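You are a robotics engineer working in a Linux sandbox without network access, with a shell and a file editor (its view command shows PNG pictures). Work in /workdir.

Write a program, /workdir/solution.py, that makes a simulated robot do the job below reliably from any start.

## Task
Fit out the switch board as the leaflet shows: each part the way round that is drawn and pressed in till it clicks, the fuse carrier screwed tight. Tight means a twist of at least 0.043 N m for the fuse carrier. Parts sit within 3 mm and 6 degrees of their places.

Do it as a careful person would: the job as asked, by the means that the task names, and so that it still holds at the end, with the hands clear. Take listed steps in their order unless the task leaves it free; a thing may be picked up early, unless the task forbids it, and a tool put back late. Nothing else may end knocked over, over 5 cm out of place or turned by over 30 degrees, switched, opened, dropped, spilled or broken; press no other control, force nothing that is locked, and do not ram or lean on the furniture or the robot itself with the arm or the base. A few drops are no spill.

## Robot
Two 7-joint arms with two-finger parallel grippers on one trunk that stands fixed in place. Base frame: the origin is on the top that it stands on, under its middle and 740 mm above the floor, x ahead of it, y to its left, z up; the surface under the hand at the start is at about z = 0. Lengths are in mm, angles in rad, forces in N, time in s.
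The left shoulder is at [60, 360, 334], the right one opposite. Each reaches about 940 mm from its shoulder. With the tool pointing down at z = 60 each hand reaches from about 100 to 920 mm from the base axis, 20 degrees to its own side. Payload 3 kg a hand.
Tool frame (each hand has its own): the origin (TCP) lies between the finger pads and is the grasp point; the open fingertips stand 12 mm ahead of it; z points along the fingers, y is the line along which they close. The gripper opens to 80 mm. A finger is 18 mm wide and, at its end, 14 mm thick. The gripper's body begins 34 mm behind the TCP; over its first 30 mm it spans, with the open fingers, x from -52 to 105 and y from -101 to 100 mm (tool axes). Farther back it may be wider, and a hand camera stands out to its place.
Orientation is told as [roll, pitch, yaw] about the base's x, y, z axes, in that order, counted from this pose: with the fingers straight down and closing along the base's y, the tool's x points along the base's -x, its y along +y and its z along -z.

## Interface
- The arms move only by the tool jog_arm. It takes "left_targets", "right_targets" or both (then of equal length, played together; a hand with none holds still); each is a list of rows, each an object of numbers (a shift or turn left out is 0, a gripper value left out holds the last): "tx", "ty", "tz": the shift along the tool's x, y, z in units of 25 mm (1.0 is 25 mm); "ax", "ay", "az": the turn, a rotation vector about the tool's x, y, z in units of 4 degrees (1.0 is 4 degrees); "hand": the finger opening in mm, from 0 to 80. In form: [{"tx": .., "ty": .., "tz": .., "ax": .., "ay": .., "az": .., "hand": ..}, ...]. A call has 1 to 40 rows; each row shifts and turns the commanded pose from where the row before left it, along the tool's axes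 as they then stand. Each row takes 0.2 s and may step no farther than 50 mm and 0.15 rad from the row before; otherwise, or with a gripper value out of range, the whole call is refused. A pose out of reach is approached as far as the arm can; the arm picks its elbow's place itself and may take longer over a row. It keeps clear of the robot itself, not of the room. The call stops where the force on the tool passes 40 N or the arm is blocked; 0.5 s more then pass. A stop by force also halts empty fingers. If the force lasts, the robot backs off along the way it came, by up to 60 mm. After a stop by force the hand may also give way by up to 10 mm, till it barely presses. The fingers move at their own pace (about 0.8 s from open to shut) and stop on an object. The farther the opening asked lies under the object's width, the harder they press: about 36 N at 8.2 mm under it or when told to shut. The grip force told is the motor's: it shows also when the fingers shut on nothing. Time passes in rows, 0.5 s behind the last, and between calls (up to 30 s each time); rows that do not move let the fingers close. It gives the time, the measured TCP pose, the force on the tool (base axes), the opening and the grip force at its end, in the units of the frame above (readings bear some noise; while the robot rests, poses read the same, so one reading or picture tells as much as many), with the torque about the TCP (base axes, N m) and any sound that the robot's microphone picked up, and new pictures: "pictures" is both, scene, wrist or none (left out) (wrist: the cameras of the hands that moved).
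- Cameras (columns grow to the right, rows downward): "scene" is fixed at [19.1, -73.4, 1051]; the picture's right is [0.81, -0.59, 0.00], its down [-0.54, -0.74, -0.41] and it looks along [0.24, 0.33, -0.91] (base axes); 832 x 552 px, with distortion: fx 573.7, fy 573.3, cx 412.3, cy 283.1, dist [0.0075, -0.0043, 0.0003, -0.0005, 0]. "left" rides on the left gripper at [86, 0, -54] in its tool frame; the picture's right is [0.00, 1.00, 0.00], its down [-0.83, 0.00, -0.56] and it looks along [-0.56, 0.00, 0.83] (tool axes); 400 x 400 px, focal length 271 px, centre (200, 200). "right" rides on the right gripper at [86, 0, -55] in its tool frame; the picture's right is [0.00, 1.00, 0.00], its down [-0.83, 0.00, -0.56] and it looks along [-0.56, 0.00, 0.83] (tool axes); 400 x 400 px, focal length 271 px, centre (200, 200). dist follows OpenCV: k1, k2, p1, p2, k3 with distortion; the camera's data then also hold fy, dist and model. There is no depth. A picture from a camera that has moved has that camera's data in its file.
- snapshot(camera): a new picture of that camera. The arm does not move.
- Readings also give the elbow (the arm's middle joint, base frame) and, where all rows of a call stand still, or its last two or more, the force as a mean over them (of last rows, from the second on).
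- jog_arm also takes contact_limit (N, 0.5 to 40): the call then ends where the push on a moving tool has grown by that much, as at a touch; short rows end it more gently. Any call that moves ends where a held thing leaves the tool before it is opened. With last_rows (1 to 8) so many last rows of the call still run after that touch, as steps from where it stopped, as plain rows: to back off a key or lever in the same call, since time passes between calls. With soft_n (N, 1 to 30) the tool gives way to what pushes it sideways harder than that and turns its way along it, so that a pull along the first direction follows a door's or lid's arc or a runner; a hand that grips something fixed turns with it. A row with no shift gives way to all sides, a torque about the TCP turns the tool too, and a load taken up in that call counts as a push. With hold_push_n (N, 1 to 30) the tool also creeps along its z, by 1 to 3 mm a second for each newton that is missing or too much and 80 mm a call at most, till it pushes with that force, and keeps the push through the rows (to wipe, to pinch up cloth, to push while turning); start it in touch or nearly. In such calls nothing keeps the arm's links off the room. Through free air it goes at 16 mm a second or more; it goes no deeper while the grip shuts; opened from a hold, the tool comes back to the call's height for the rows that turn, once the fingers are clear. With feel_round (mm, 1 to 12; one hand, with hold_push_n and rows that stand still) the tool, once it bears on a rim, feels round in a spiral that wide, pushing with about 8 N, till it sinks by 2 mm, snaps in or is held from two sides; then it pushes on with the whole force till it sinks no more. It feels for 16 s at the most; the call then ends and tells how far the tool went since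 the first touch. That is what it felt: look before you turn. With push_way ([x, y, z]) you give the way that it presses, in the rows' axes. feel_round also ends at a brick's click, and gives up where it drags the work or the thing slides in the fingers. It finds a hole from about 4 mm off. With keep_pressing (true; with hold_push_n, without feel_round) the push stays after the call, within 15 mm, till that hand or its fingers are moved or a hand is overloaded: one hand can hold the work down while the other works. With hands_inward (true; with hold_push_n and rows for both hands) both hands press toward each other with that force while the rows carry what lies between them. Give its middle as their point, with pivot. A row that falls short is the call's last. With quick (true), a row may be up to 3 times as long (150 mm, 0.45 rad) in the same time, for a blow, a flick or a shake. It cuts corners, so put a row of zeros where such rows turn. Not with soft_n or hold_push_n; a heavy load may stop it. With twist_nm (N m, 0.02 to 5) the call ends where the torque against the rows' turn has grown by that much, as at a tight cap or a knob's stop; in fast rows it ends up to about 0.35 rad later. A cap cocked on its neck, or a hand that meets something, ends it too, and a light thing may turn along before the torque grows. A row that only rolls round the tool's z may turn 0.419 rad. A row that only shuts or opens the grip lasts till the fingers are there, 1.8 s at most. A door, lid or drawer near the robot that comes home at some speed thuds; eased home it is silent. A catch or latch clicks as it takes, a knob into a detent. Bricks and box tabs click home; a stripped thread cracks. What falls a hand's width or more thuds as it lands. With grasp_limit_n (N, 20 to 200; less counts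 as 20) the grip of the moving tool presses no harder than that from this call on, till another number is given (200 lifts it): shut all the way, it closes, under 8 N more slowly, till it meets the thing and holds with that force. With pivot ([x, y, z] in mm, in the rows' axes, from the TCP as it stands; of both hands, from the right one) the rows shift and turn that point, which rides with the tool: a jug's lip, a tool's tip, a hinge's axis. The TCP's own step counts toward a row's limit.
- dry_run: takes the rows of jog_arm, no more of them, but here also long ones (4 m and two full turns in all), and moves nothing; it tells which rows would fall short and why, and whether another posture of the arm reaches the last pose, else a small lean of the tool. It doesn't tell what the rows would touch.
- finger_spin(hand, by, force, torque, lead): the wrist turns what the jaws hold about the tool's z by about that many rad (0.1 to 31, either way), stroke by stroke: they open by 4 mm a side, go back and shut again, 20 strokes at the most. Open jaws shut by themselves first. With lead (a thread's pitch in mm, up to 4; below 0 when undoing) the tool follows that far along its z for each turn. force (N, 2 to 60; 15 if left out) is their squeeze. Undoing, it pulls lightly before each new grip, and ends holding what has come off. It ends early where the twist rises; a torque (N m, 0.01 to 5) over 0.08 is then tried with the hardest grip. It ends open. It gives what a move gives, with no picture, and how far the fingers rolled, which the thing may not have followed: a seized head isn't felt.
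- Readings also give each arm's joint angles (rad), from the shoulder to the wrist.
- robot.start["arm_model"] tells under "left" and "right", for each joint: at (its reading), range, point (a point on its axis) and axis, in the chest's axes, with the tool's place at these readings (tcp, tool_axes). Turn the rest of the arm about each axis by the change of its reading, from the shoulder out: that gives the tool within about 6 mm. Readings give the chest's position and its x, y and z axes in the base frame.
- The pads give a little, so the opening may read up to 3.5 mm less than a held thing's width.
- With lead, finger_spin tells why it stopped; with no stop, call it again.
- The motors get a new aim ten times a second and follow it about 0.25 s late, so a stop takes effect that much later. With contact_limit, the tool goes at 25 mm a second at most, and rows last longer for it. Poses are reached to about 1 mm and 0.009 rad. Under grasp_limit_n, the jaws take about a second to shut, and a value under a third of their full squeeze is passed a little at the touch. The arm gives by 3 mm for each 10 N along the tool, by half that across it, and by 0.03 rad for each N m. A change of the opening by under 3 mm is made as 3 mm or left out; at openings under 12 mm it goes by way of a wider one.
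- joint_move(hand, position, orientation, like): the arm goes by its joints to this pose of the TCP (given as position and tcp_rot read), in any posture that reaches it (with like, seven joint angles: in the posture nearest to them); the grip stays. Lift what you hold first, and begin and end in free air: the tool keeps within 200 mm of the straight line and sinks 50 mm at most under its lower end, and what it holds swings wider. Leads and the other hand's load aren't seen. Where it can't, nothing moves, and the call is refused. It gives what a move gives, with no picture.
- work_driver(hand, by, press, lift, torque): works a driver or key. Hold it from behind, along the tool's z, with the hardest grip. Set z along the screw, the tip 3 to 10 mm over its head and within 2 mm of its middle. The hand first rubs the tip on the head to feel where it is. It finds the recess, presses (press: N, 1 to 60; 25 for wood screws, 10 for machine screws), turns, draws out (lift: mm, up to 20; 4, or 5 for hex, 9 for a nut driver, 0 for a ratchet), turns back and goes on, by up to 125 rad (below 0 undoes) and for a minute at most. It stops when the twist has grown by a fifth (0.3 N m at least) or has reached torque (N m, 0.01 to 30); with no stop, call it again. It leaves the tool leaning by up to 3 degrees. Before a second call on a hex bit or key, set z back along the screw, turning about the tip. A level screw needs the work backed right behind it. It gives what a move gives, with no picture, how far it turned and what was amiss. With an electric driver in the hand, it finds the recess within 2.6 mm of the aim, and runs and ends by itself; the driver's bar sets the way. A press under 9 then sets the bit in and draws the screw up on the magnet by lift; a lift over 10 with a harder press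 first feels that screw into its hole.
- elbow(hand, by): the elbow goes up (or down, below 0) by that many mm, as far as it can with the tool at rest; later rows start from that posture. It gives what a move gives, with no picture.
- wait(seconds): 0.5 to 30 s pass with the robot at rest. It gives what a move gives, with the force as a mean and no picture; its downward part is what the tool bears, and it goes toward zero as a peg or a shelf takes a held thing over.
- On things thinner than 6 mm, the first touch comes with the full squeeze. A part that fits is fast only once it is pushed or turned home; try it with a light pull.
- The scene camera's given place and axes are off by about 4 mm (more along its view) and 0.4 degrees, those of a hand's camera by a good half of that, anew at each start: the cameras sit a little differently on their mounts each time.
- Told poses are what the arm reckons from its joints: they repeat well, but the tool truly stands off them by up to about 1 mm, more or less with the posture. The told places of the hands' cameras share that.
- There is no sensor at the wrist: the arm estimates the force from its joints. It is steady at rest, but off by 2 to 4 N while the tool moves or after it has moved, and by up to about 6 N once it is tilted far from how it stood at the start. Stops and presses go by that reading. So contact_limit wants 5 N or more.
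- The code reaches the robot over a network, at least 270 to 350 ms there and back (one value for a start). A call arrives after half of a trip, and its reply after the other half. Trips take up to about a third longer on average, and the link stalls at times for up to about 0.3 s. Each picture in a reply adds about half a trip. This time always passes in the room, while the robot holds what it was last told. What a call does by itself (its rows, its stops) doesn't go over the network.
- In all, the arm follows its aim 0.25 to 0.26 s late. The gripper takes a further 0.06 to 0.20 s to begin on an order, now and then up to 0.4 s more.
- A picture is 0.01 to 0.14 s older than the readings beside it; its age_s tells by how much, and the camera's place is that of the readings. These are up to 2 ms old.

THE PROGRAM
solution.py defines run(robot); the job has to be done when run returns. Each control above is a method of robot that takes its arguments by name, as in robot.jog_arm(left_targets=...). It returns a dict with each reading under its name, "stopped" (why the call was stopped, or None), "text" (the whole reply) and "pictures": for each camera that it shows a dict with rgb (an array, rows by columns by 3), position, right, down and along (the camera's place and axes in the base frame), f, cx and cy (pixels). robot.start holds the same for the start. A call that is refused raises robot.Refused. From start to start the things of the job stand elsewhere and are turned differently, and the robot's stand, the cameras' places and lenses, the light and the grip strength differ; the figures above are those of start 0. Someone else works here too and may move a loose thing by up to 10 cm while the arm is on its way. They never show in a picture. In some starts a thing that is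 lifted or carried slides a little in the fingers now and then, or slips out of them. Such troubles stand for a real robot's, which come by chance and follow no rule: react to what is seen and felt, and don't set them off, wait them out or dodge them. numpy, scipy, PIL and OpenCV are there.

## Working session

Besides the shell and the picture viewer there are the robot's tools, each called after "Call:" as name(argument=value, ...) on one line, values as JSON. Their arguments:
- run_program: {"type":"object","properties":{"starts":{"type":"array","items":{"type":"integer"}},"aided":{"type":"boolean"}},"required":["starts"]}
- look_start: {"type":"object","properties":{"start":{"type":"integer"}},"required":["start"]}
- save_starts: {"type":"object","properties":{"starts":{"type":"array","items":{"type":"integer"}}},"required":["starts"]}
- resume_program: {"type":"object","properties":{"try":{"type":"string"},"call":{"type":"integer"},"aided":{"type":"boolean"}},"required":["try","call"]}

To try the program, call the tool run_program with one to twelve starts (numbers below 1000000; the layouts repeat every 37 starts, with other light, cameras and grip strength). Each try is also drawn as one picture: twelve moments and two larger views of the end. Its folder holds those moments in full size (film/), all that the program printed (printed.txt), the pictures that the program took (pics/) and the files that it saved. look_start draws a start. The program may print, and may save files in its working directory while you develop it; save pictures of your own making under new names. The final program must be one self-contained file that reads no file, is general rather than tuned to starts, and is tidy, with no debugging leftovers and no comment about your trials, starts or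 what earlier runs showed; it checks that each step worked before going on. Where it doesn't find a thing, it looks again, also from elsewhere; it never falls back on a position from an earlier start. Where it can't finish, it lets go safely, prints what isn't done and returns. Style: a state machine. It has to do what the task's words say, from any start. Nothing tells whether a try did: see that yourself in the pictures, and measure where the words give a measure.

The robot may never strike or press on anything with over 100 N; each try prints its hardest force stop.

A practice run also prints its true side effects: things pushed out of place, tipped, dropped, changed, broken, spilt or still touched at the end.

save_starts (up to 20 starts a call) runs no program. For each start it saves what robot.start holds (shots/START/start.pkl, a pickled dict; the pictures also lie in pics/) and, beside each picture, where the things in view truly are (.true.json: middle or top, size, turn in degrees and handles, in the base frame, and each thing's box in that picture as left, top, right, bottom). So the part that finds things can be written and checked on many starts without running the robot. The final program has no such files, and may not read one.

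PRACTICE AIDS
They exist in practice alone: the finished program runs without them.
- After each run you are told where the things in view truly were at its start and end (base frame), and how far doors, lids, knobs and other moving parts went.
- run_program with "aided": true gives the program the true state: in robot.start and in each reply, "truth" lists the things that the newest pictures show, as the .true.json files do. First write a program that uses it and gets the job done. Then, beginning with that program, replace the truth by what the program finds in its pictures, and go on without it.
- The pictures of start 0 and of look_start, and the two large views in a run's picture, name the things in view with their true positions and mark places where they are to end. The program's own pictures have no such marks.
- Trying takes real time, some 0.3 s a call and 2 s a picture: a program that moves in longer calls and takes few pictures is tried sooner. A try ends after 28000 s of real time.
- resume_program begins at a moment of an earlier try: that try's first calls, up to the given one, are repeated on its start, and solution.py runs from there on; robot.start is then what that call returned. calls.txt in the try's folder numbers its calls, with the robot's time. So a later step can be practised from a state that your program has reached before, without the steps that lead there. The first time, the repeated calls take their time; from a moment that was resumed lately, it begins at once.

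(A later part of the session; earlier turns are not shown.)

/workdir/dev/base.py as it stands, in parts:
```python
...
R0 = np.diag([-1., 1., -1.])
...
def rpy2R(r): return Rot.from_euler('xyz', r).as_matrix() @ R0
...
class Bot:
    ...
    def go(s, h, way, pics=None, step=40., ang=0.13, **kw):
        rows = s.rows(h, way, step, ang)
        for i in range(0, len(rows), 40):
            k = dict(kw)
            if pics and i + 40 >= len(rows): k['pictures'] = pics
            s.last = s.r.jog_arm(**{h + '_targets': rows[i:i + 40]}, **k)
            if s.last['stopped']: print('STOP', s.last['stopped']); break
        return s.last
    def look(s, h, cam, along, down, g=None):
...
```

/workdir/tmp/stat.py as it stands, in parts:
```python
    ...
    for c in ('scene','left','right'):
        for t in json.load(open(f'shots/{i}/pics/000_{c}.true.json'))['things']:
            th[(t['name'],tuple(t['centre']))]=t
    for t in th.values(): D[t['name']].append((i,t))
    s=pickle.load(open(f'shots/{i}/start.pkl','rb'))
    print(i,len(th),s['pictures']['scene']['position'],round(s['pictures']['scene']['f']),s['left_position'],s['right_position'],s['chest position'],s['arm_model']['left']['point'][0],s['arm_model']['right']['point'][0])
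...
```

Call:
run_program(starts=[1], aided=true)

```text
start 1: the program ran to its end; ended at 27 s after 15 calls; force stops 0; side effects: none; picture: runs/004_start1/film.png
truly, at the start (base frame, mm): wooden back box middle [412.0, 217.0, 25.0], turned -176.0 degrees; grid plate middle [418.0, 426.0, 8.0], turned 10.0 degrees; white switch middle [258.0, 83.0, 11.0], turned -169.0 degrees; white switch middle [302.0, -121.0, 11.0], turned -42.0 degrees; white switch middle [382.0, -99.0, 11.0], turned -52.0 degrees; white switch middle [512.0, -142.0, 11.0], turned -65.0 degrees; fan regulator middle [491.0, 53.0, 22.0], turned -25.0 degrees; socket module middle [339.0, 51.0, 16.0], turned 179.0 degrees; red switch middle [480.0, -49.0, 11.0], turned 13.0 degrees; pilot lamp middle [416.0, 34.0, 11.0], turned -29.0 degrees; fuse holder middle [225.0, 164.0, 11.0], turned 148.0 degrees; charging port middle [112.0, 27.0, 11.0], turned 116.0 degrees; fuse carrier middle [219.0, 250.0, 8.0], turned -103.0 degrees; regulator knob middle [236.0, 14.0, 8.0], turned -20.0 degrees; drive middle [382.0, 595.0, 58.0], turned -180.0 degrees; leaflet middle [642.0, 130.0, 133.0], turned -90.0 degrees
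truly, at the end (base frame, mm): wooden back box middle [412.0, 217.0, 25.0], turned -176.0 degrees; white switch middle [258.0, 83.0, 11.0], turned -169.0 degrees; white switch middle [302.0, -121.0, 11.0], turned -42.0 degrees; white switch middle [382.0, -99.0, 11.0], turned -52.0 degrees; white switch middle [512.0, -142.0, 11.0], turned -65.0 degrees; socket module middle [339.0, 51.0, 16.0], turned 179.0 degrees; red switch middle [480.0, -49.0, 11.0], turned 13.0 degrees; pilot lamp middle [416.0, 34.0, 11.0], turned -29.0 degrees; fuse holder middle [225.0, 164.0, 11.0], turned 148.0 degrees; charging port middle [112.0, 27.0, 11.0], turned 116.0 degrees; fuse carrier middle [219.0, 250.0, 8.0], turned -103.0 degrees; regulator knob middle [236.0, 14.0, 8.0], turned -20.0 degrees; leaflet middle [642.0, 130.0, 133.0], turned -90.0 degrees; key cap middle [356.0, -295.0, 7.0], turned -113.0 degrees; key cap middle [360.0, -350.0, 7.0], turned 166.0 degrees; key cap middle [304.0, -294.0, 7.0], turned 158.0 degrees
ody; short by 570.0 mm and 0.0 rad; another posture of the arm reaches the last pose)", 'left hand would fall short': "row 1 (row 1: the arm would meet the robot's body; short by 570.0 mm and 0.0 rad; another posture of the arm reaches the last pose)", 'truth': [{'name': 'wooden back box', 'centre': [412.0, 217.0, 25.0], 'size': [184.0, 160.0, 50.0], 'yaw': -176.0, 'tilt': 0, 'foot_top_z': [0.0, 50.0]}, {'name': 'grid plate', 'centre': [418.0, 426.0, 8.0], 'size': [184.0, 160.0, 16.0], 'yaw': 10.0, 'tilt': 0, 'foot_top_z': [0.0, 16.0]}, {'name': 'white switch', 'centre': [258.0, 83.0, 11.0], 'size': [23.0, 46.0, 36.0], 'yaw': -169.0, 'tilt': 86, 'foot_top_z': [-2.0, 24.0]}, {'name': 'white switch', 'centre': [302.0, -121.0, 11.0], 'size': [23.0, 46.0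, 36.0], 'yaw': -42.0, 'tilt': 86, 'foot_top_z': [-2.0, 24.0]}, {'name': 'white switch', 'centre': [382.0, -99.0, 11.0], 'size': [23.0, 46.0, 36.0], 'yaw': -52.0, 'tilt': 86, 'foot_top_z': [-2.0, 24.0]}, {'name': 'white switch', 'centre': [512.0, -142.0, 11.0], 'size': [23.0, 46.0, 36.0], 'yaw': -65.0, 'tilt': 86, 'foot_top_z': [-2.0, 24.0]}, {'name': 'fan regulator', 'centre': [491.0, 53.0, 22.0], 'size': [46.0, 46.0, 43.0], 'yaw': -25.0, 'tilt': 0, 'foot_top_z': [0.0, 43.0]}, {'name': 'socket module', 'centre': [339.0, 51.0, 16.0], 'size': [46.0, 46.0, 32.0], 'yaw': 179.0, 'tilt': 0, 'foot_top_z': [0.0, 32.0]}, {'name': 'red switch', 'centre': [480.0, -49.0, 11.0], 'size': [23.0, 46.0, 36.0], 'yaw': 13.0, 'tilt': 86, 'foot_top_z': [-2.0, 24.0]}, {'name': 'pilot lamp', 'centre': [416.0, 34.0, 11.0], 'size': [23.0, 46.0, 34.0], 'yaw': -29.0, 'tilt': 86, 'foot_top_z': [-2.0, 24.0]}, {'name': 'fuse holder', 'centre': [225.0, 164.0, 11.0], 'size': [23.0, 46.0, 32.0], 'yaw': 148.0, 'tilt': 86, 'foot_top_z': [-2.0, 23.0]}, {'name': 'charging port', 'centre': [112.0, 27.0, 11.0], 'size': [23.0, 46.0, 32.0], 'yaw': 116.0, 'tilt': 86, 'foot_top_z': [-2.0, 23.0]}, {'name': 'fuse carrier', 'centre': [219.0, 250.0, 8.0], 'size': [16.0, 16.0, 35.0], 'yaw': -103.0, 'tilt': 90, 'foot_top_z': [0.0, 16.0]}, {'name': 'regulator knob', 'centre': [236.0, 14.0, 8.0], 'size': [28.0, 28.0, 16.0], 'yaw': -20.0, 'tilt': 0, 'foot_top_z': [0.0, 16.0]}, {'name': 'leaflet', 'centre': [642.0, 130.0, 133.0], 'size': [420.0, 193.0, 265.0], 'yaw': -90.0, 'tilt': 0, 'foot_top_z': [0.0, 265.0]}, {'name': 'key cap', 'centre': [356.0, -295.0, 7.0], 'size': [18.0, 18.0, 14.0], 'yaw': -113.0, 'tilt': 0, 'foot_top_z': [0.0, 14.0]}], 'pictures': {}}
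```

```bash
cd /workdir; ls runs/004_start1 runs/004_start1/pics | head -50; head -c 3000 runs/004_start1/printed.txt | tail -c 2300; cat runs/004_start1/calls.txt | cut -c1-200 | head -5
cat > tmp/mos.py <<'E'
import pickle,numpy as np,cv2,sys
L=pickle.load(open(sys.argv[1]+'/log.pkl','rb'))
c = np.array([642., 130, 133]); n = np.array([-265, 0, 193.]) / 328; up = np.array([193, 0, 265.]) / 328; le = np.array([0, 1., 0])
ims=[cv2.resize(r['pictures']['left']['rgb'][::-1,::-1,::-1],None,fx=1,fy=1) for r in L]
cv2.imwrite('tmp/a.png',np.vstack([np.hstack(ims[1:5]),np.hstack(ims[5:9][::-1]),np.hstack(ims[9:13])]))
cv2.imwrite('tmp/b.png',cv2.resize(ims[0],None,fx=2.5,fy=2.5,interpolation=cv2.INTER_CUBIC))
E
python3 tmp/mos.py runs/004_start1
```

```text
runs/004_start1:
calls.txt
film
film.png
log.pkl
pics
printed.txt
solution.py

runs/004_start1/pics:
000_left.json
000_left.png
000_right.json
000_right.png
000_scene.json
000_scene.png
002_left.json
002_left.png
003_left.json
003_left.png
005_left.json
005_left.png
006_left.json
006_left.png
007_left.json
007_left.png
009_left.json
009_left.png
010_left.json
010_left.png
011_left.json
011_left.png
012_left.json
012_left.png
014_left.json
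014_left.png
015_left.json
015_left.png
016_left.json
016_left.png
018_left.json
018_left.png
, 0.0]
left_force: [-1.2, 2.3, 0.2]
left_wrist_torque: [-0.23, -0.02, -0.01]
left_gripper_width: 80.1
left_gripper_force: 0.0
left_joint angles: [0.045, -0.429, 0.524, 2.602, 0.042, 0.621, 0.531]
left_elbow: [-8.1, 321.8, 651.0]
right_position: [399.7, -301.0, 349.4]
right_tcp_rot: [0.0, 0.0, 0.0]
right_force: [0.3, -1.2, -2.4]
right_wrist_torque: [0.19, 0.24, 0.1]
right_gripper_width: 80.1
right_gripper_force: 0.0
right_joint angles: [0.216, -0.66, -0.038, 2.641, -0.026, 1.159, 0.195]
right_elbow: [-65.0, -391.0, 634.0]
left joints allow a turn about the tool's z of: [4.538, -2.269]
chest position: [0.0, 0.1, 334.0]
chest axes: [[1.0, 0.0, 0.0], [0.0, 1.0, 0.0], [0.0, 0.0, 1.0]]
[680.0, 280.2, 278.1] [0.002, -0.344, 0.0] None 7.6
[679.2, 179.4, 280.7] [-0.005, -0.344, 0.003] None 9.2
[678.6, 79.5, 281.0] [0.0, -0.345, -0.003] None 11.0
[678.4, -20.2, 279.6] [0.002, -0.345, -0.002] None 12.8
[632.2, -20.2, 215.7] [-0.002, -0.349, -0.003] None 14.2
[631.6, 80.4, 214.8] [-0.007, -0.34, 0.005] None 15.8
[631.7, 180.0, 215.9] [0.007, -0.349, -0.003] None 17.4
[632.1, 280.9, 215.3] [-0.003, -0.342, 0.0] None 19.1
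[584.9, 278.7, 150.3] [0.0, -0.345, 0.002] None 21.0
[585.1, 179.8, 150.3] [0.002, -0.344, 0.002] None 22.6
[583.9, 80.0, 150.0] [0.002, -0.344, 0.002] None 24.2
[584.3, -19.4, 151.5] [0.0, -0.344, -0.003] None 25.9
{'stopped': None, 'text': "left hand would fall short: row 1 (row 1: the arm would meet the robot's body; short by 570.0 mm and 0.0 rad; another posture of the arm reaches the last pose)", 'left hand would fall short': "row 1 (row 1: the arm would meet the robot's body; short by 570.0 mm and 0.0 rad; another posture of the arm reaches the last pose)", 'truth': [{'name': 'wooden back box', 'centre': [412.0, 217.0, 25.0], 'size': [184.0, 160.0, 50.0], 'yaw': -176.0, 'tilt': 0, 'foot_top_z': [0.0, 50.0]}, {'name': 'grid plate', 'centre': [418.0, 426.0, 8.0], 'size': [184.0, 160.0, 16.0], 'yaw': 10.0, 'tilt': 0, 'foot_top_z': [0.0, 16.0]}, {'name': 'white switch', 'centre': [258.0, 83.0, 11.0], 'size': [23.0, 46.0, 36.0], 'yaw': -169.0, 'tilt': 86, 'foot_top_z': [-2.0, 24.0]}, {'name': 'white switch', 'centre': [302.0, -121.0, 11.0], 'size': [23.0, 46.0, 36.0], 'yaw': -42.0, 'tilt': 86, 'foot_top_z': [-2.0, 24.0]}, {'name': 'white switch', 'centre'1 2.3 s jog_arm
2 5.0 s jog_arm
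3 7.6 s jog_arm
4 9.2 s jog_arm
5 11.0 s jog_arm
```

View /workdir/tmp/a.png

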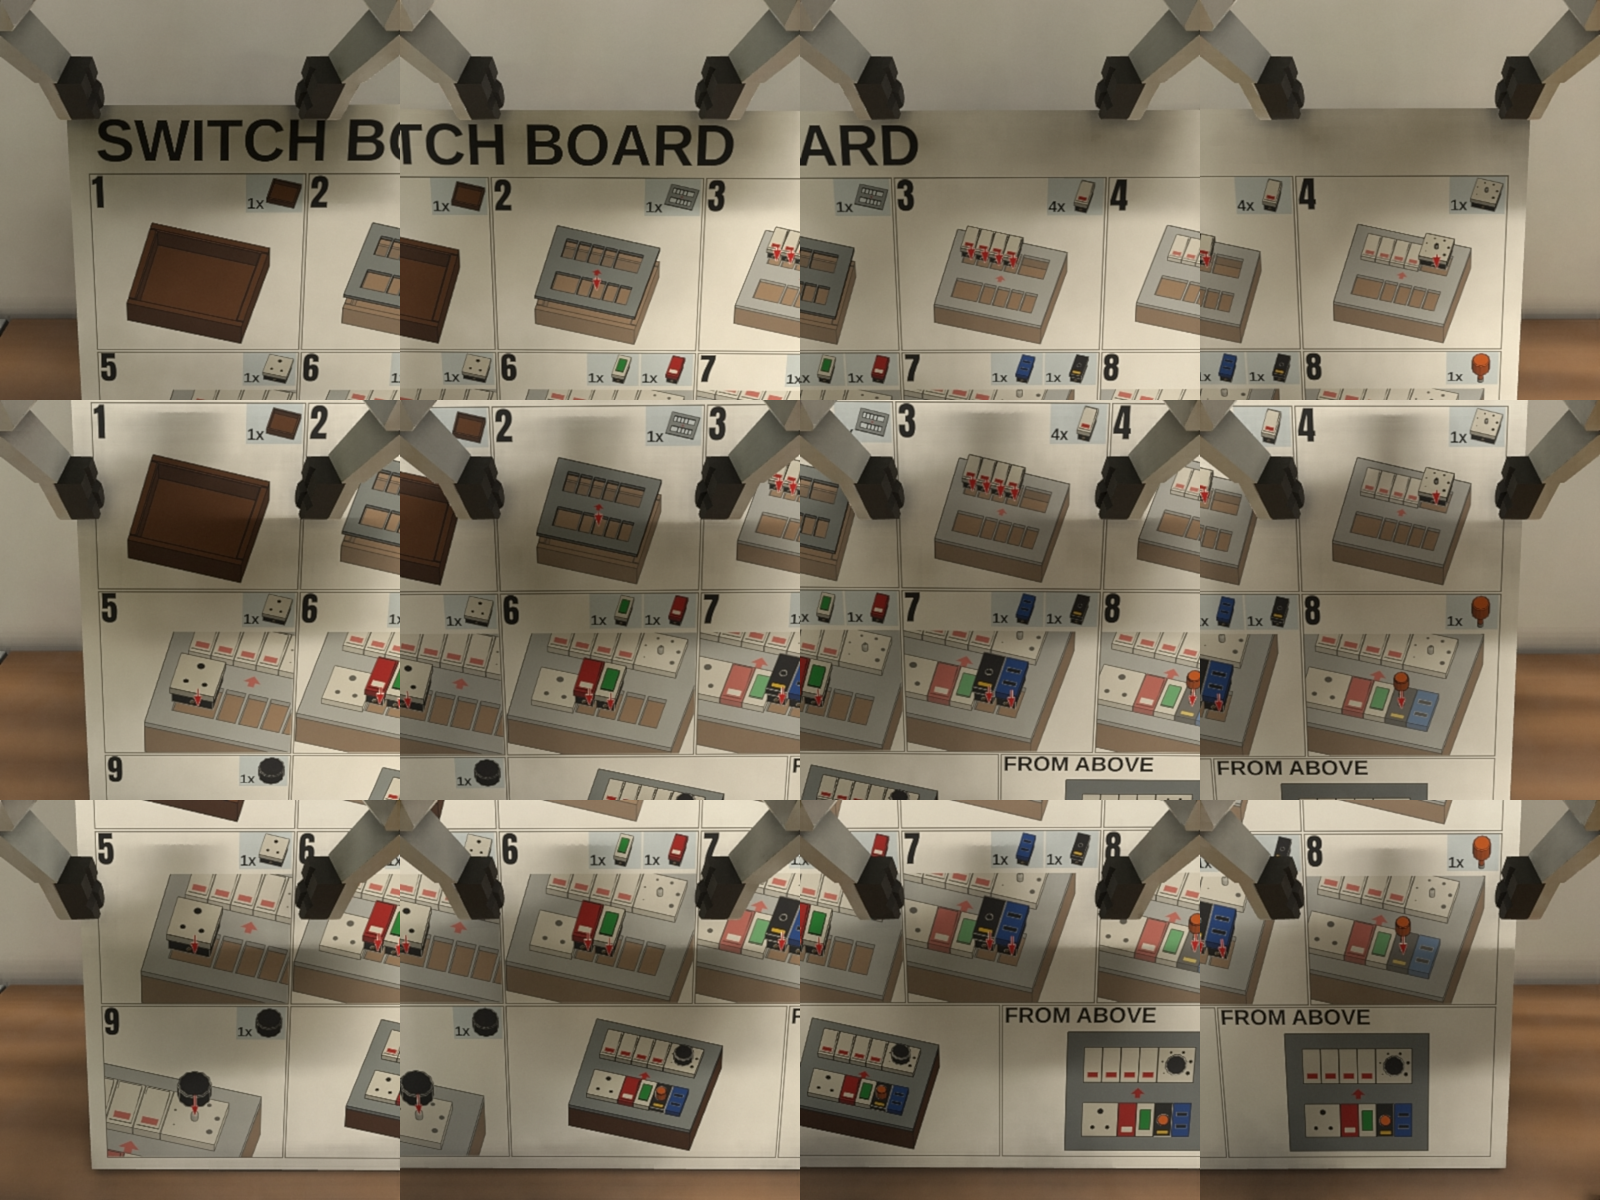

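```bash
cd /workdir; python3 -c "
import cv2,numpy as np
a=cv2.imread('tmp/a.png')
def c(x,y,w,h,s): return cv2.resize(a[y:y+h,x:x+w],None,fx=s,fy=s,interpolation=cv2.INTER_CUBIC)
o=np.vstack([np.hstack([c(1275,1020,160,140,5),c(100,1020,160,140,5)]),np.hstack([c(1325,215,160,100,5),c(1320,900,160,100,5)])])
cv2.imwrite('tmp/c.png',np.clip(o*1.4,0,255).astype(np.uint8))
"
```

```text
(no output)
```

View /workdir/tmp/c.png

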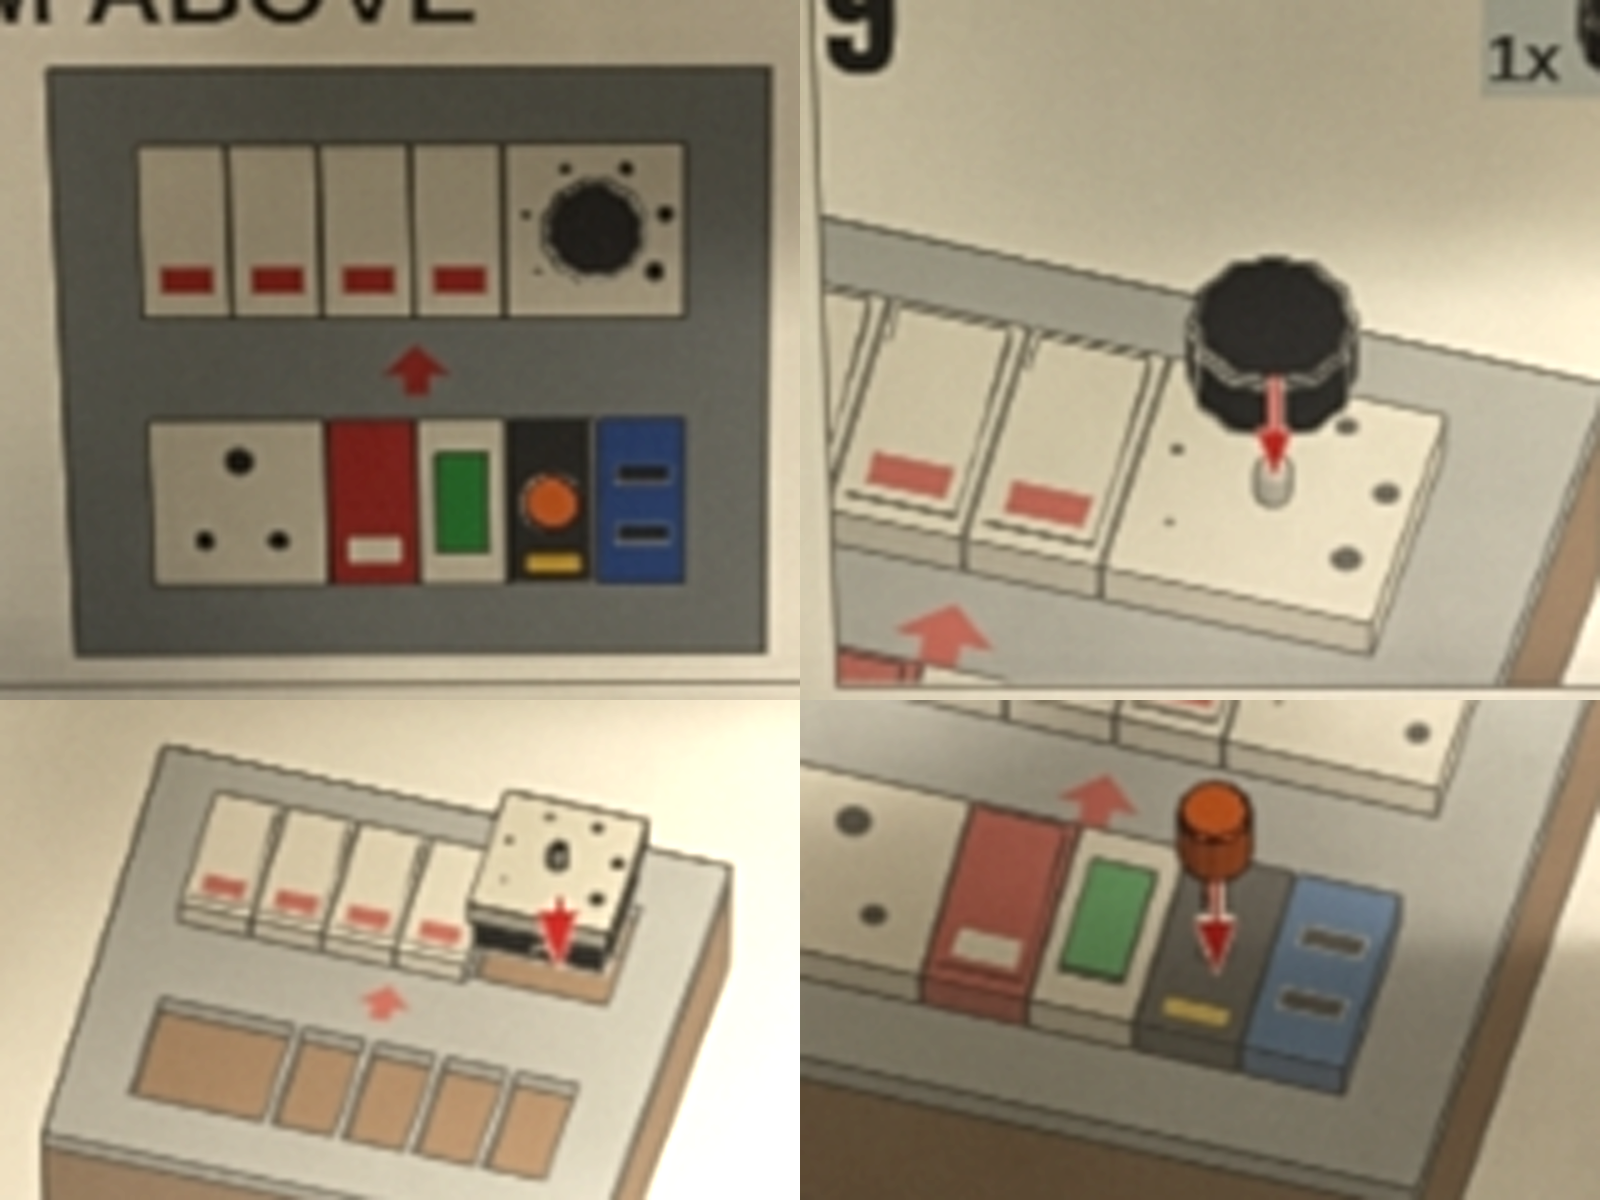

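```bash
cd /workdir
cat > dev/t2.py <<'E'
def run(robot):
    b = Bot(robot)
    b.go('right', [([400, -130, 250], R0, None)])
    b.go('left', [([420, 300, 300], R0, None)])
    b.look('left', [400, 200, 290], [0, -1, 0], [0, 0, 1])
    b.look('left', [370, 110, 270], [0, -1, 0], [0, 0, 1])
    b.go('right', [([400, -130, 250], rpy2R([0, 0, np.pi / 2]), None)])
    b.look('left', [400, 200, 290], [0, -1, 0], [0, 0, 1])
    b.look('left', [400, 110, 270], [0, -1, 0], [0, 0, 1])
    b.go('right', [([400, -130, 250], rpy2R([0, 0, np.pi / 2]), 0)])
    b.look('left', [400, 110, 270], [0, -1, 0], [0, 0, 1])
    b.go('right', [([400, -130, 250], R0, 0)])
    b.look('left', [400, 110, 270], [0, -1, 0], [0, 0, 1])
    b.go('right', [([300, -400, 300], R0, 80)])
    b.go('left', [([400, 200, 250], R0, None)])
    def at(p, yaw, tilt, d):
        hdir = np.array([np.cos(np.radians(yaw)), np.sin(np.radians(yaw)), 0]); t = np.radians(tilt)
        al = hdir * np.sin(t) - np.array([0, 0, np.cos(t)])
        r = b.look('left', np.array(p) - al * d, al, hdir * np.cos(t) + np.array([0, 0, np.sin(t)]))
        print(len(b.log) - 1, p, r['left_position'], r['stopped'])
    at([418, 426, 16], 0, 0, 200)
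    at([418, 426, 16], 0, 40, 190)
    at([350, 400, 8], 0, 55, 160)
    at([263, 385, 24], 0, 34, 150)
    at([412, 217, 50], 0, 0, 200)
    at([412, 217, 50], 0, 40, 200)
    at([219, 250, 8], -30, 0, 150)
    at([225, 164, 11], -30, 0, 150)
    at([258, 83, 11], -30, 0, 150)
    at([258, 83, 11], -30, 45, 150)
    at([236, 14, 8], -30, 34, 140)
    at([339, 51, 32], -30, 0, 140)
    at([339, 51, 16], -30, 50, 150)
    at([416, 34, 11], -30, 0, 160)
    at([416, 34, 11], -30, 45, 170)
    at([491, 53, 32], -30, 0, 170)
    at([491, 53, 32], -30, 50, 160)
    at([480, -49, 11], -30, 0, 160)
    at([480, -49, 11], 0, 50, 160)
    at([382, -99, 11], -50, 0, 150)
    at([382, -99, 11], -50, 50, 150)
    pickle.dump(b.log, open('log.pkl', 'wb'))
E
cat dev/base.py dev/t2.py > solution.py
```

```text
(no output)
```

Call:
run_program(starts=[1])

```text
start 1: the program ran to its end; ended at 66 s after 34 calls; force stops 0; side effects: none; picture: runs/005_start1/film.png
truly, at the start (base frame, mm): wooden back box middle [412.0, 217.0, 25.0], turned -176.0 degrees; grid plate middle [418.0, 426.0, 8.0], turned 10.0 degrees; white switch middle [258.0, 83.0, 11.0], turned -169.0 degrees; white switch middle [302.0, -121.0, 11.0], turned -42.0 degrees; white switch middle [382.0, -99.0, 11.0], turned -52.0 degrees; white switch middle [512.0, -142.0, 11.0], turned -65.0 degrees; fan regulator middle [491.0, 53.0, 22.0], turned -25.0 degrees; socket module middle [339.0, 51.0, 16.0], turned 179.0 degrees; red switch middle [480.0, -49.0, 11.0], turned 13.0 degrees; pilot lamp middle [416.0, 34.0, 11.0], turned -29.0 degrees; fuse holder middle [225.0, 164.0, 11.0], turned 148.0 degrees; charging port middle [112.0, 27.0, 11.0], turned 116.0 degrees;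 fuse carrier middle [219.0, 250.0, 8.0], turned -103.0 degrees; regulator knob middle [236.0, 14.0, 8.0], turned -20.0 degrees; drive middle [382.0, 595.0, 58.0], turned -180.0 degrees; leaflet middle [642.0, 130.0, 133.0], turned -90.0 degrees
truly, at the end (base frame, mm): wooden back box middle [412.0, 217.0, 25.0], turned -176.0 degrees; grid plate middle [448.0, 421.0, 8.0], turned 10.0 degrees; white switch middle [258.0, 83.0, 11.0], turned -169.0 degrees; white switch middle [302.0, -121.0, 11.0], turned -42.0 degrees; white switch middle [382.0, -99.0, 11.0], turned -52.0 degrees; white switch middle [512.0, -142.0, 11.0], turned -65.0 degrees; fan regulator middle [491.0, 53.0, 22.0], turned -25.0 degrees; socket module middle [339.0, 51.0, 16.0], turned 179.0 degrees; red switch middle [480.0, -49.0, 11.0], turned 13.0 degrees; pilot lamp middle [416.0, 34.0, 11.0], turned -29.0 degrees; fuse holder middle [225.0, 164.0, 11.0], turned 148.0 degrees; charging port middle [112.0, 27.0, 11.0], turned 116.0 degrees; fuse carrier middle [219.0, 250.0, 8.0], turned -103.0 degrees; regulator knob middle [236.0, 14.0, 8.0], turned -20.0 degrees; fuse stand middle [263.0, 385.0, 12.0], turned -90.0 degrees; key cap middle [301.0, -404.0, 7.0], turned -73.0 degrees
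6 [418, 426, 16] [459.9, 425.8, 122.3] None
7 [418, 426, 16] [386.6, 425.2, 117.4] None
8 [350, 400, 8] [319.1, 400.5, 78.7] None
9 [263, 385, 24] [295.1, 393.5, 85.6] None
10 [412, 217, 50] [297.5, 389.8, 86.4] None
11 [412, 217, 50] [375.6, 217.5, 157.5] None
12 [219, 250, 8] [365.3, 219.2, 149.7] None
13 [225, 164, 11] [361.8, 217.4, 145.9] None
14 [258, 83, 11] [360.0, 215.4, 143.9] None
15 [258, 83, 11] [289.6, 137.3, 104.4] None
16 [236, 14, 8] [289.1, 135.6, 104.4] None
17 [339, 51, 32] [289.3, 135.7, 104.4] None
18 [339, 51, 16] [292.1, 132.1, 104.1] None
19 [416, 34, 11] [293.9, 131.1, 104.6] None
20 [416, 34, 11] [297.8, 128.9, 104.3] None
21 [491, 53, 32] [302.3, 129.2, 105.5] None
22 [491, 53, 32] [312.8, 126.1, 106.3] None
23 [480, -49, 11] [314.6, 124.5, 106.4] None
24 [480, -49, 11] [316.4, 123.1, 106.2] None
25 [382, -99, 11] [317.7, 122.5, 107.5] None
26 [382, -99, 11] [318.4, 119.6, 107.2] None
```

```bash
cd /workdir; python3 -c "
import pickle,cv2,numpy as np
L=pickle.load(open('runs/005_start1/log.pkl','rb'))
for i in (9,10,12,20):
    print(i,[ (k,v) for k,v in L[i].items() if k not in ('text','pictures') and not k.startswith('right') and not k.startswith('chest')])
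ims=[cv2.resize(r['pictures']['left']['rgb'][::-1,::-1,::-1],None,fx=1.33,fy=1.33,interpolation=cv2.INTER_CUBIC) for r in L]
cv2.imwrite('tmp/a.png',np.vstack([np.hstack(ims[0:3]),np.hstack(ims[3:6])]))
cv2.imwrite('tmp/b.png',np.vstack([np.hstack(ims[6:9]),np.hstack([ims[9],ims[11],ims[15]])]))
"
```

```text
9 [('stopped', None), ('clock', 40.3), ('left_position', [295.1, 393.5, 85.6]), ('left_tcp_rot', [0.002, -0.201, 0.0]), ('left_force', [-0.2, 1.5, -0.4]), ('left_wrist_torque', [-0.17, 0.04, -0.03]), ('left_gripper_width', 80.1), ('left_gripper_force', 0.0), ('left_joint angles', [-0.791, -0.12, 1.075, 3.026, 1.984, 0.051, -1.688]), ('left_elbow', [112.0, 309.9, 651.9]), ('left hand out of reach, approached as far as the arm can', 'row 2 (row 2: joint 4 at its end (1 is at the shoulder); short by 13.0 mm and 0.087 rad)'), ("left joints allow a turn about the tool's z of", [1.92, -4.189])]
10 [('stopped', None), ('clock', 41.7), ('left_position', [297.5, 389.8, 86.4]), ('left_tcp_rot', [0.0, -0.192, 0.001]), ('left_force', [-2.5, 1.6, 0.4]), ('left_wrist_torque', [-0.15, -0.2, -0.12]), ('left_gripper_width', 80.1), ('left_gripper_force', 0.1), ('left_joint angles', [-0.635, -0.099, 0.93, 3.026, 1.941, 0.024, -1.635]), ('left_elbow', [113.0, 317.1, 652.9]), ('left hand out of reach, approached as far as the arm can', 'row 1 (row 1: joint 4 at its end (1 is at the shoulder); short by 31.0 mm and 0.105 rad)'), ("left joints allow a turn about the tool's z of", [1.92, -3.84])]
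12 [('stopped', None), ('clock', 47.7), ('left_position', [365.3, 219.2, 149.7]), ('left_tcp_rot', [0.01, -0.057, -0.036]), ('left_force', [-0.9, 1.3, 0.3]), ('left_wrist_torque', [-0.13, -0.04, 0.04]), ('left_gripper_width', 80.1), ('left_gripper_force', 0.0), ('left_joint angles', [2.854, -0.22, -2.293, 2.412, 2.763, -0.569, -2.314]), ('left_elbow', [194.2, 335.0, 631.0]), ('left hand out of reach, approached as far as the arm can', 'row 1 (row 1: joint 1, 6 at its end (1 is at the shoulder); short by 10.0 mm and 0.07 rad)'), ("left joints allow a turn about the tool's z of", [1.396, -4.363])]
20 [('stopped', None), ('clock', 58.2), ('left_position', [297.8, 128.9, 104.3]), ('left_tcp_rot', [-0.024, -0.127, -0.375]), ('left_force', [-0.8, 0.8, 0.7]), ('left_wrist_torque', [-0.18, -0.08, 0.02]), ('left_gripper_width', 80.1), ('left_gripper_force', 0.1), ('left_joint angles', [2.862, -0.503, -1.826, 2.634, 1.941, -0.579, -1.445]), ('left_elbow', [246.0, 330.1, 600.9]), ('left hand out of reach, approached as far as the arm can', 'row 1 (row 1: joint 1, 6 at its end (1 is at the shoulder); short by 28.0 mm and 0.035 rad)'), ("left joints allow a turn about the tool's z of", [2.094, -3.491])]
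```

View /workdir/tmp/a.png

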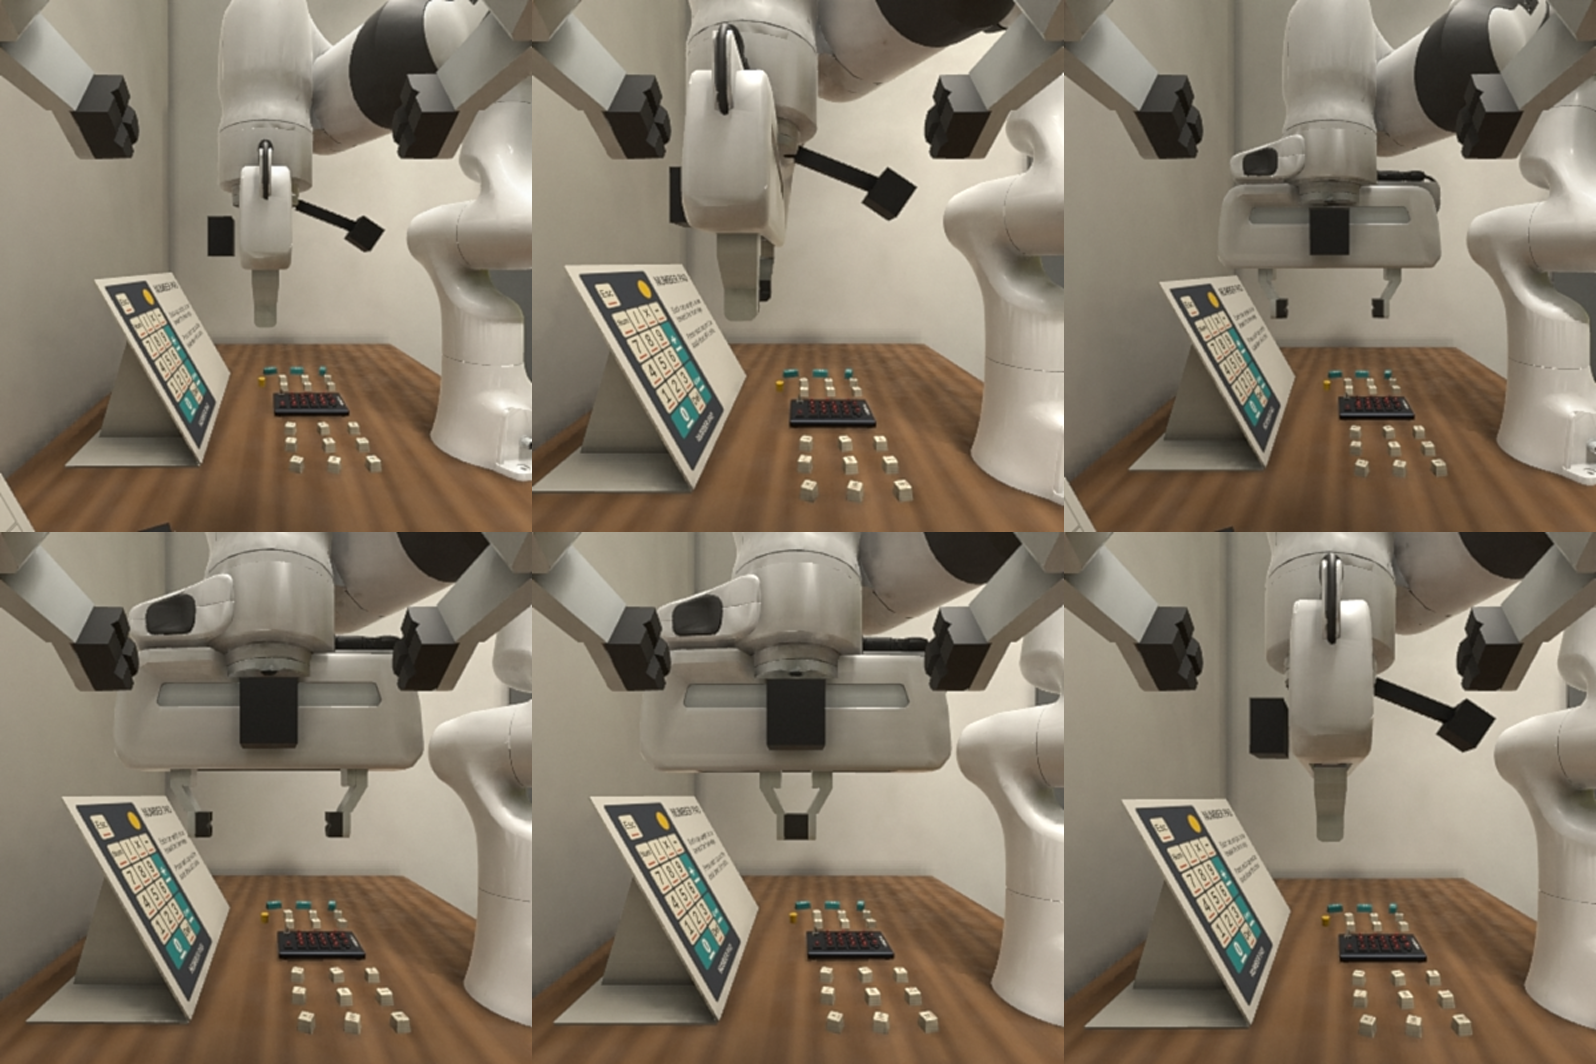

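View /workdir/tmp/b.png

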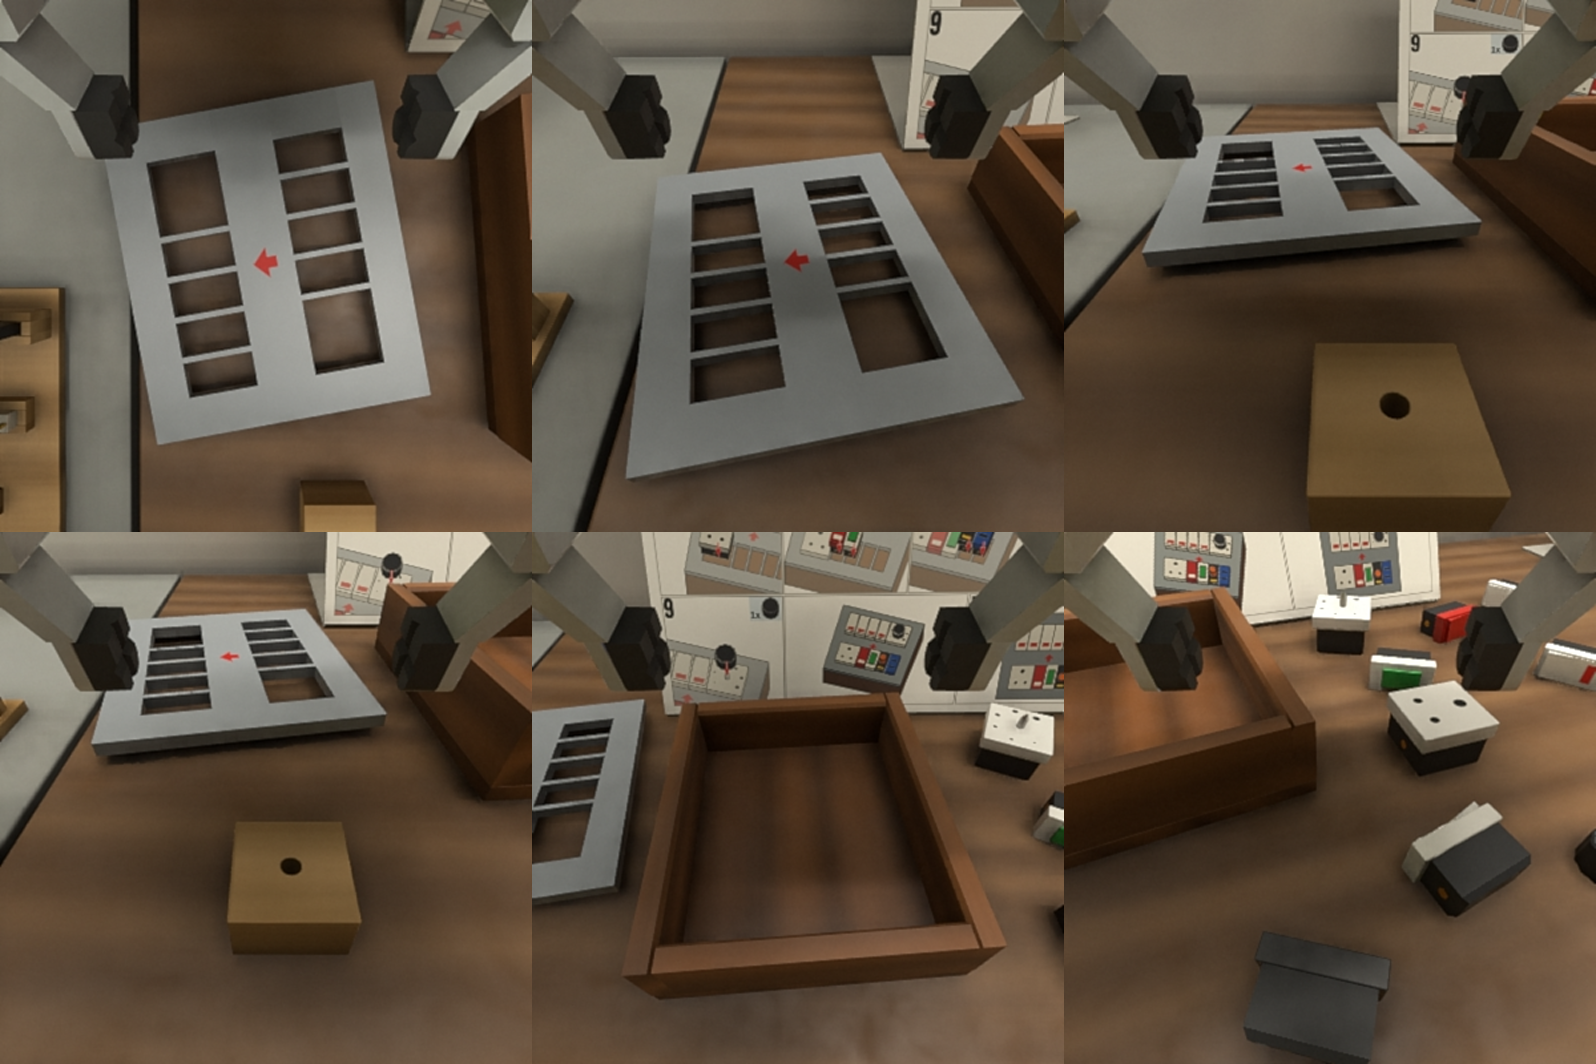

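```bash
cd /workdir
python3 - <<'E'
import json,pickle,numpy as np,cv2
S=0.9
im=np.full((int(900*S),int(1700*S),3),255,np.uint8)
def P(x,y): return (int((1000-y)*S),int((780-x)*S))
for y in (360,-360):
    for r in (80,290,860): cv2.circle(im,P(60,y),int(r*S),(200,200,200),1)
col={'wooden back box':(0,60,140),'grid plate':(200,150,100),'fuse stand':(0,180,220),'fuse carrier':(0,100,255),'regulator knob':(255,0,255),'fan regulator':(0,160,0),'socket module':(0,160,0),'key cap':(150,150,150)}
for i in range(25):
    th={}
    for c in ('scene','left','right'):
        for t in json.load(open(f'shots/{i}/pics/000_{c}.true.json'))['things']: th[(t['name'],tuple(t['centre']))]=t
    for t in th.values():
        x,y,_=t['centre'];n=t['name']
        if n in ('wooden back box','grid plate','leaflet','key chart'):
            a=np.radians(t['yaw']);R=np.array([[np.cos(a),-np.sin(a)],[np.sin(a),np.cos(a)]])
            c=[P(*(R@(np.array(s)*t['size'][:2])/2+[x,y])) for s in ((1,1),(1,-1),(-1,-1),(-1,1))]
            if n!='grid plate': cv2.polylines(im,[np.array(c)],True,col.get(n,(220,220,220)),1)
        cv2.circle(im,P(x,y),4,col.get(n,(0,0,0)),-1); cv2.putText(im,str(i),(P(x,y)[0]+4,P(x,y)[1]),0,0.35,col.get(n,(0,0,0)))
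    s=pickle.load(open(f'shots/{i}/start.pkl','rb'))
    if i<8: print([(p['f'],p['cx'],p['cy'],p.get('dist'),p['rgb'].shape) for c,p in s['pictures'].items() if c!='scene'],s['pictures']['scene']['rgb'].shape,s['pictures']['scene']['model'])
cv2.imwrite('tmp/a.png',im)
E
```

```text
[(271.0, 200.0, 200.0, None, (400, 400, 3)), (271.0, 200.0, 200.0, None, (400, 400, 3))] (552, 832, 3) radial
[(271.0, 200.0, 200.0, None, (400, 400, 3)), (271.0, 200.0, 200.0, None, (400, 400, 3))] (552, 832, 3) radial
[(271.0, 200.0, 200.0, None, (400, 400, 3)), (271.0, 200.0, 200.0, None, (400, 400, 3))] (552, 832, 3) radial
[(271.0, 200.0, 200.0, None, (400, 400, 3)), (271.0, 200.0, 200.0, None, (400, 400, 3))] (552, 832, 3) radial
[(271.0, 200.0, 200.0, None, (400, 400, 3)), (271.0, 200.0, 200.0, None, (400, 400, 3))] (552, 832, 3) radial
[(271.0, 200.0, 200.0, None, (400, 400, 3)), (271.0, 200.0, 200.0, None, (400, 400, 3))] (552, 832, 3) radial
[(271.0, 200.0, 200.0, None, (400, 400, 3)), (271.0, 200.0, 200.0, None, (400, 400, 3))] (552, 832, 3) radial
[(271.0, 200.0, 200.0, None, (400, 400, 3)), (271.0, 200.0, 200.0, None, (400, 400, 3))] (552, 832, 3) radial
```

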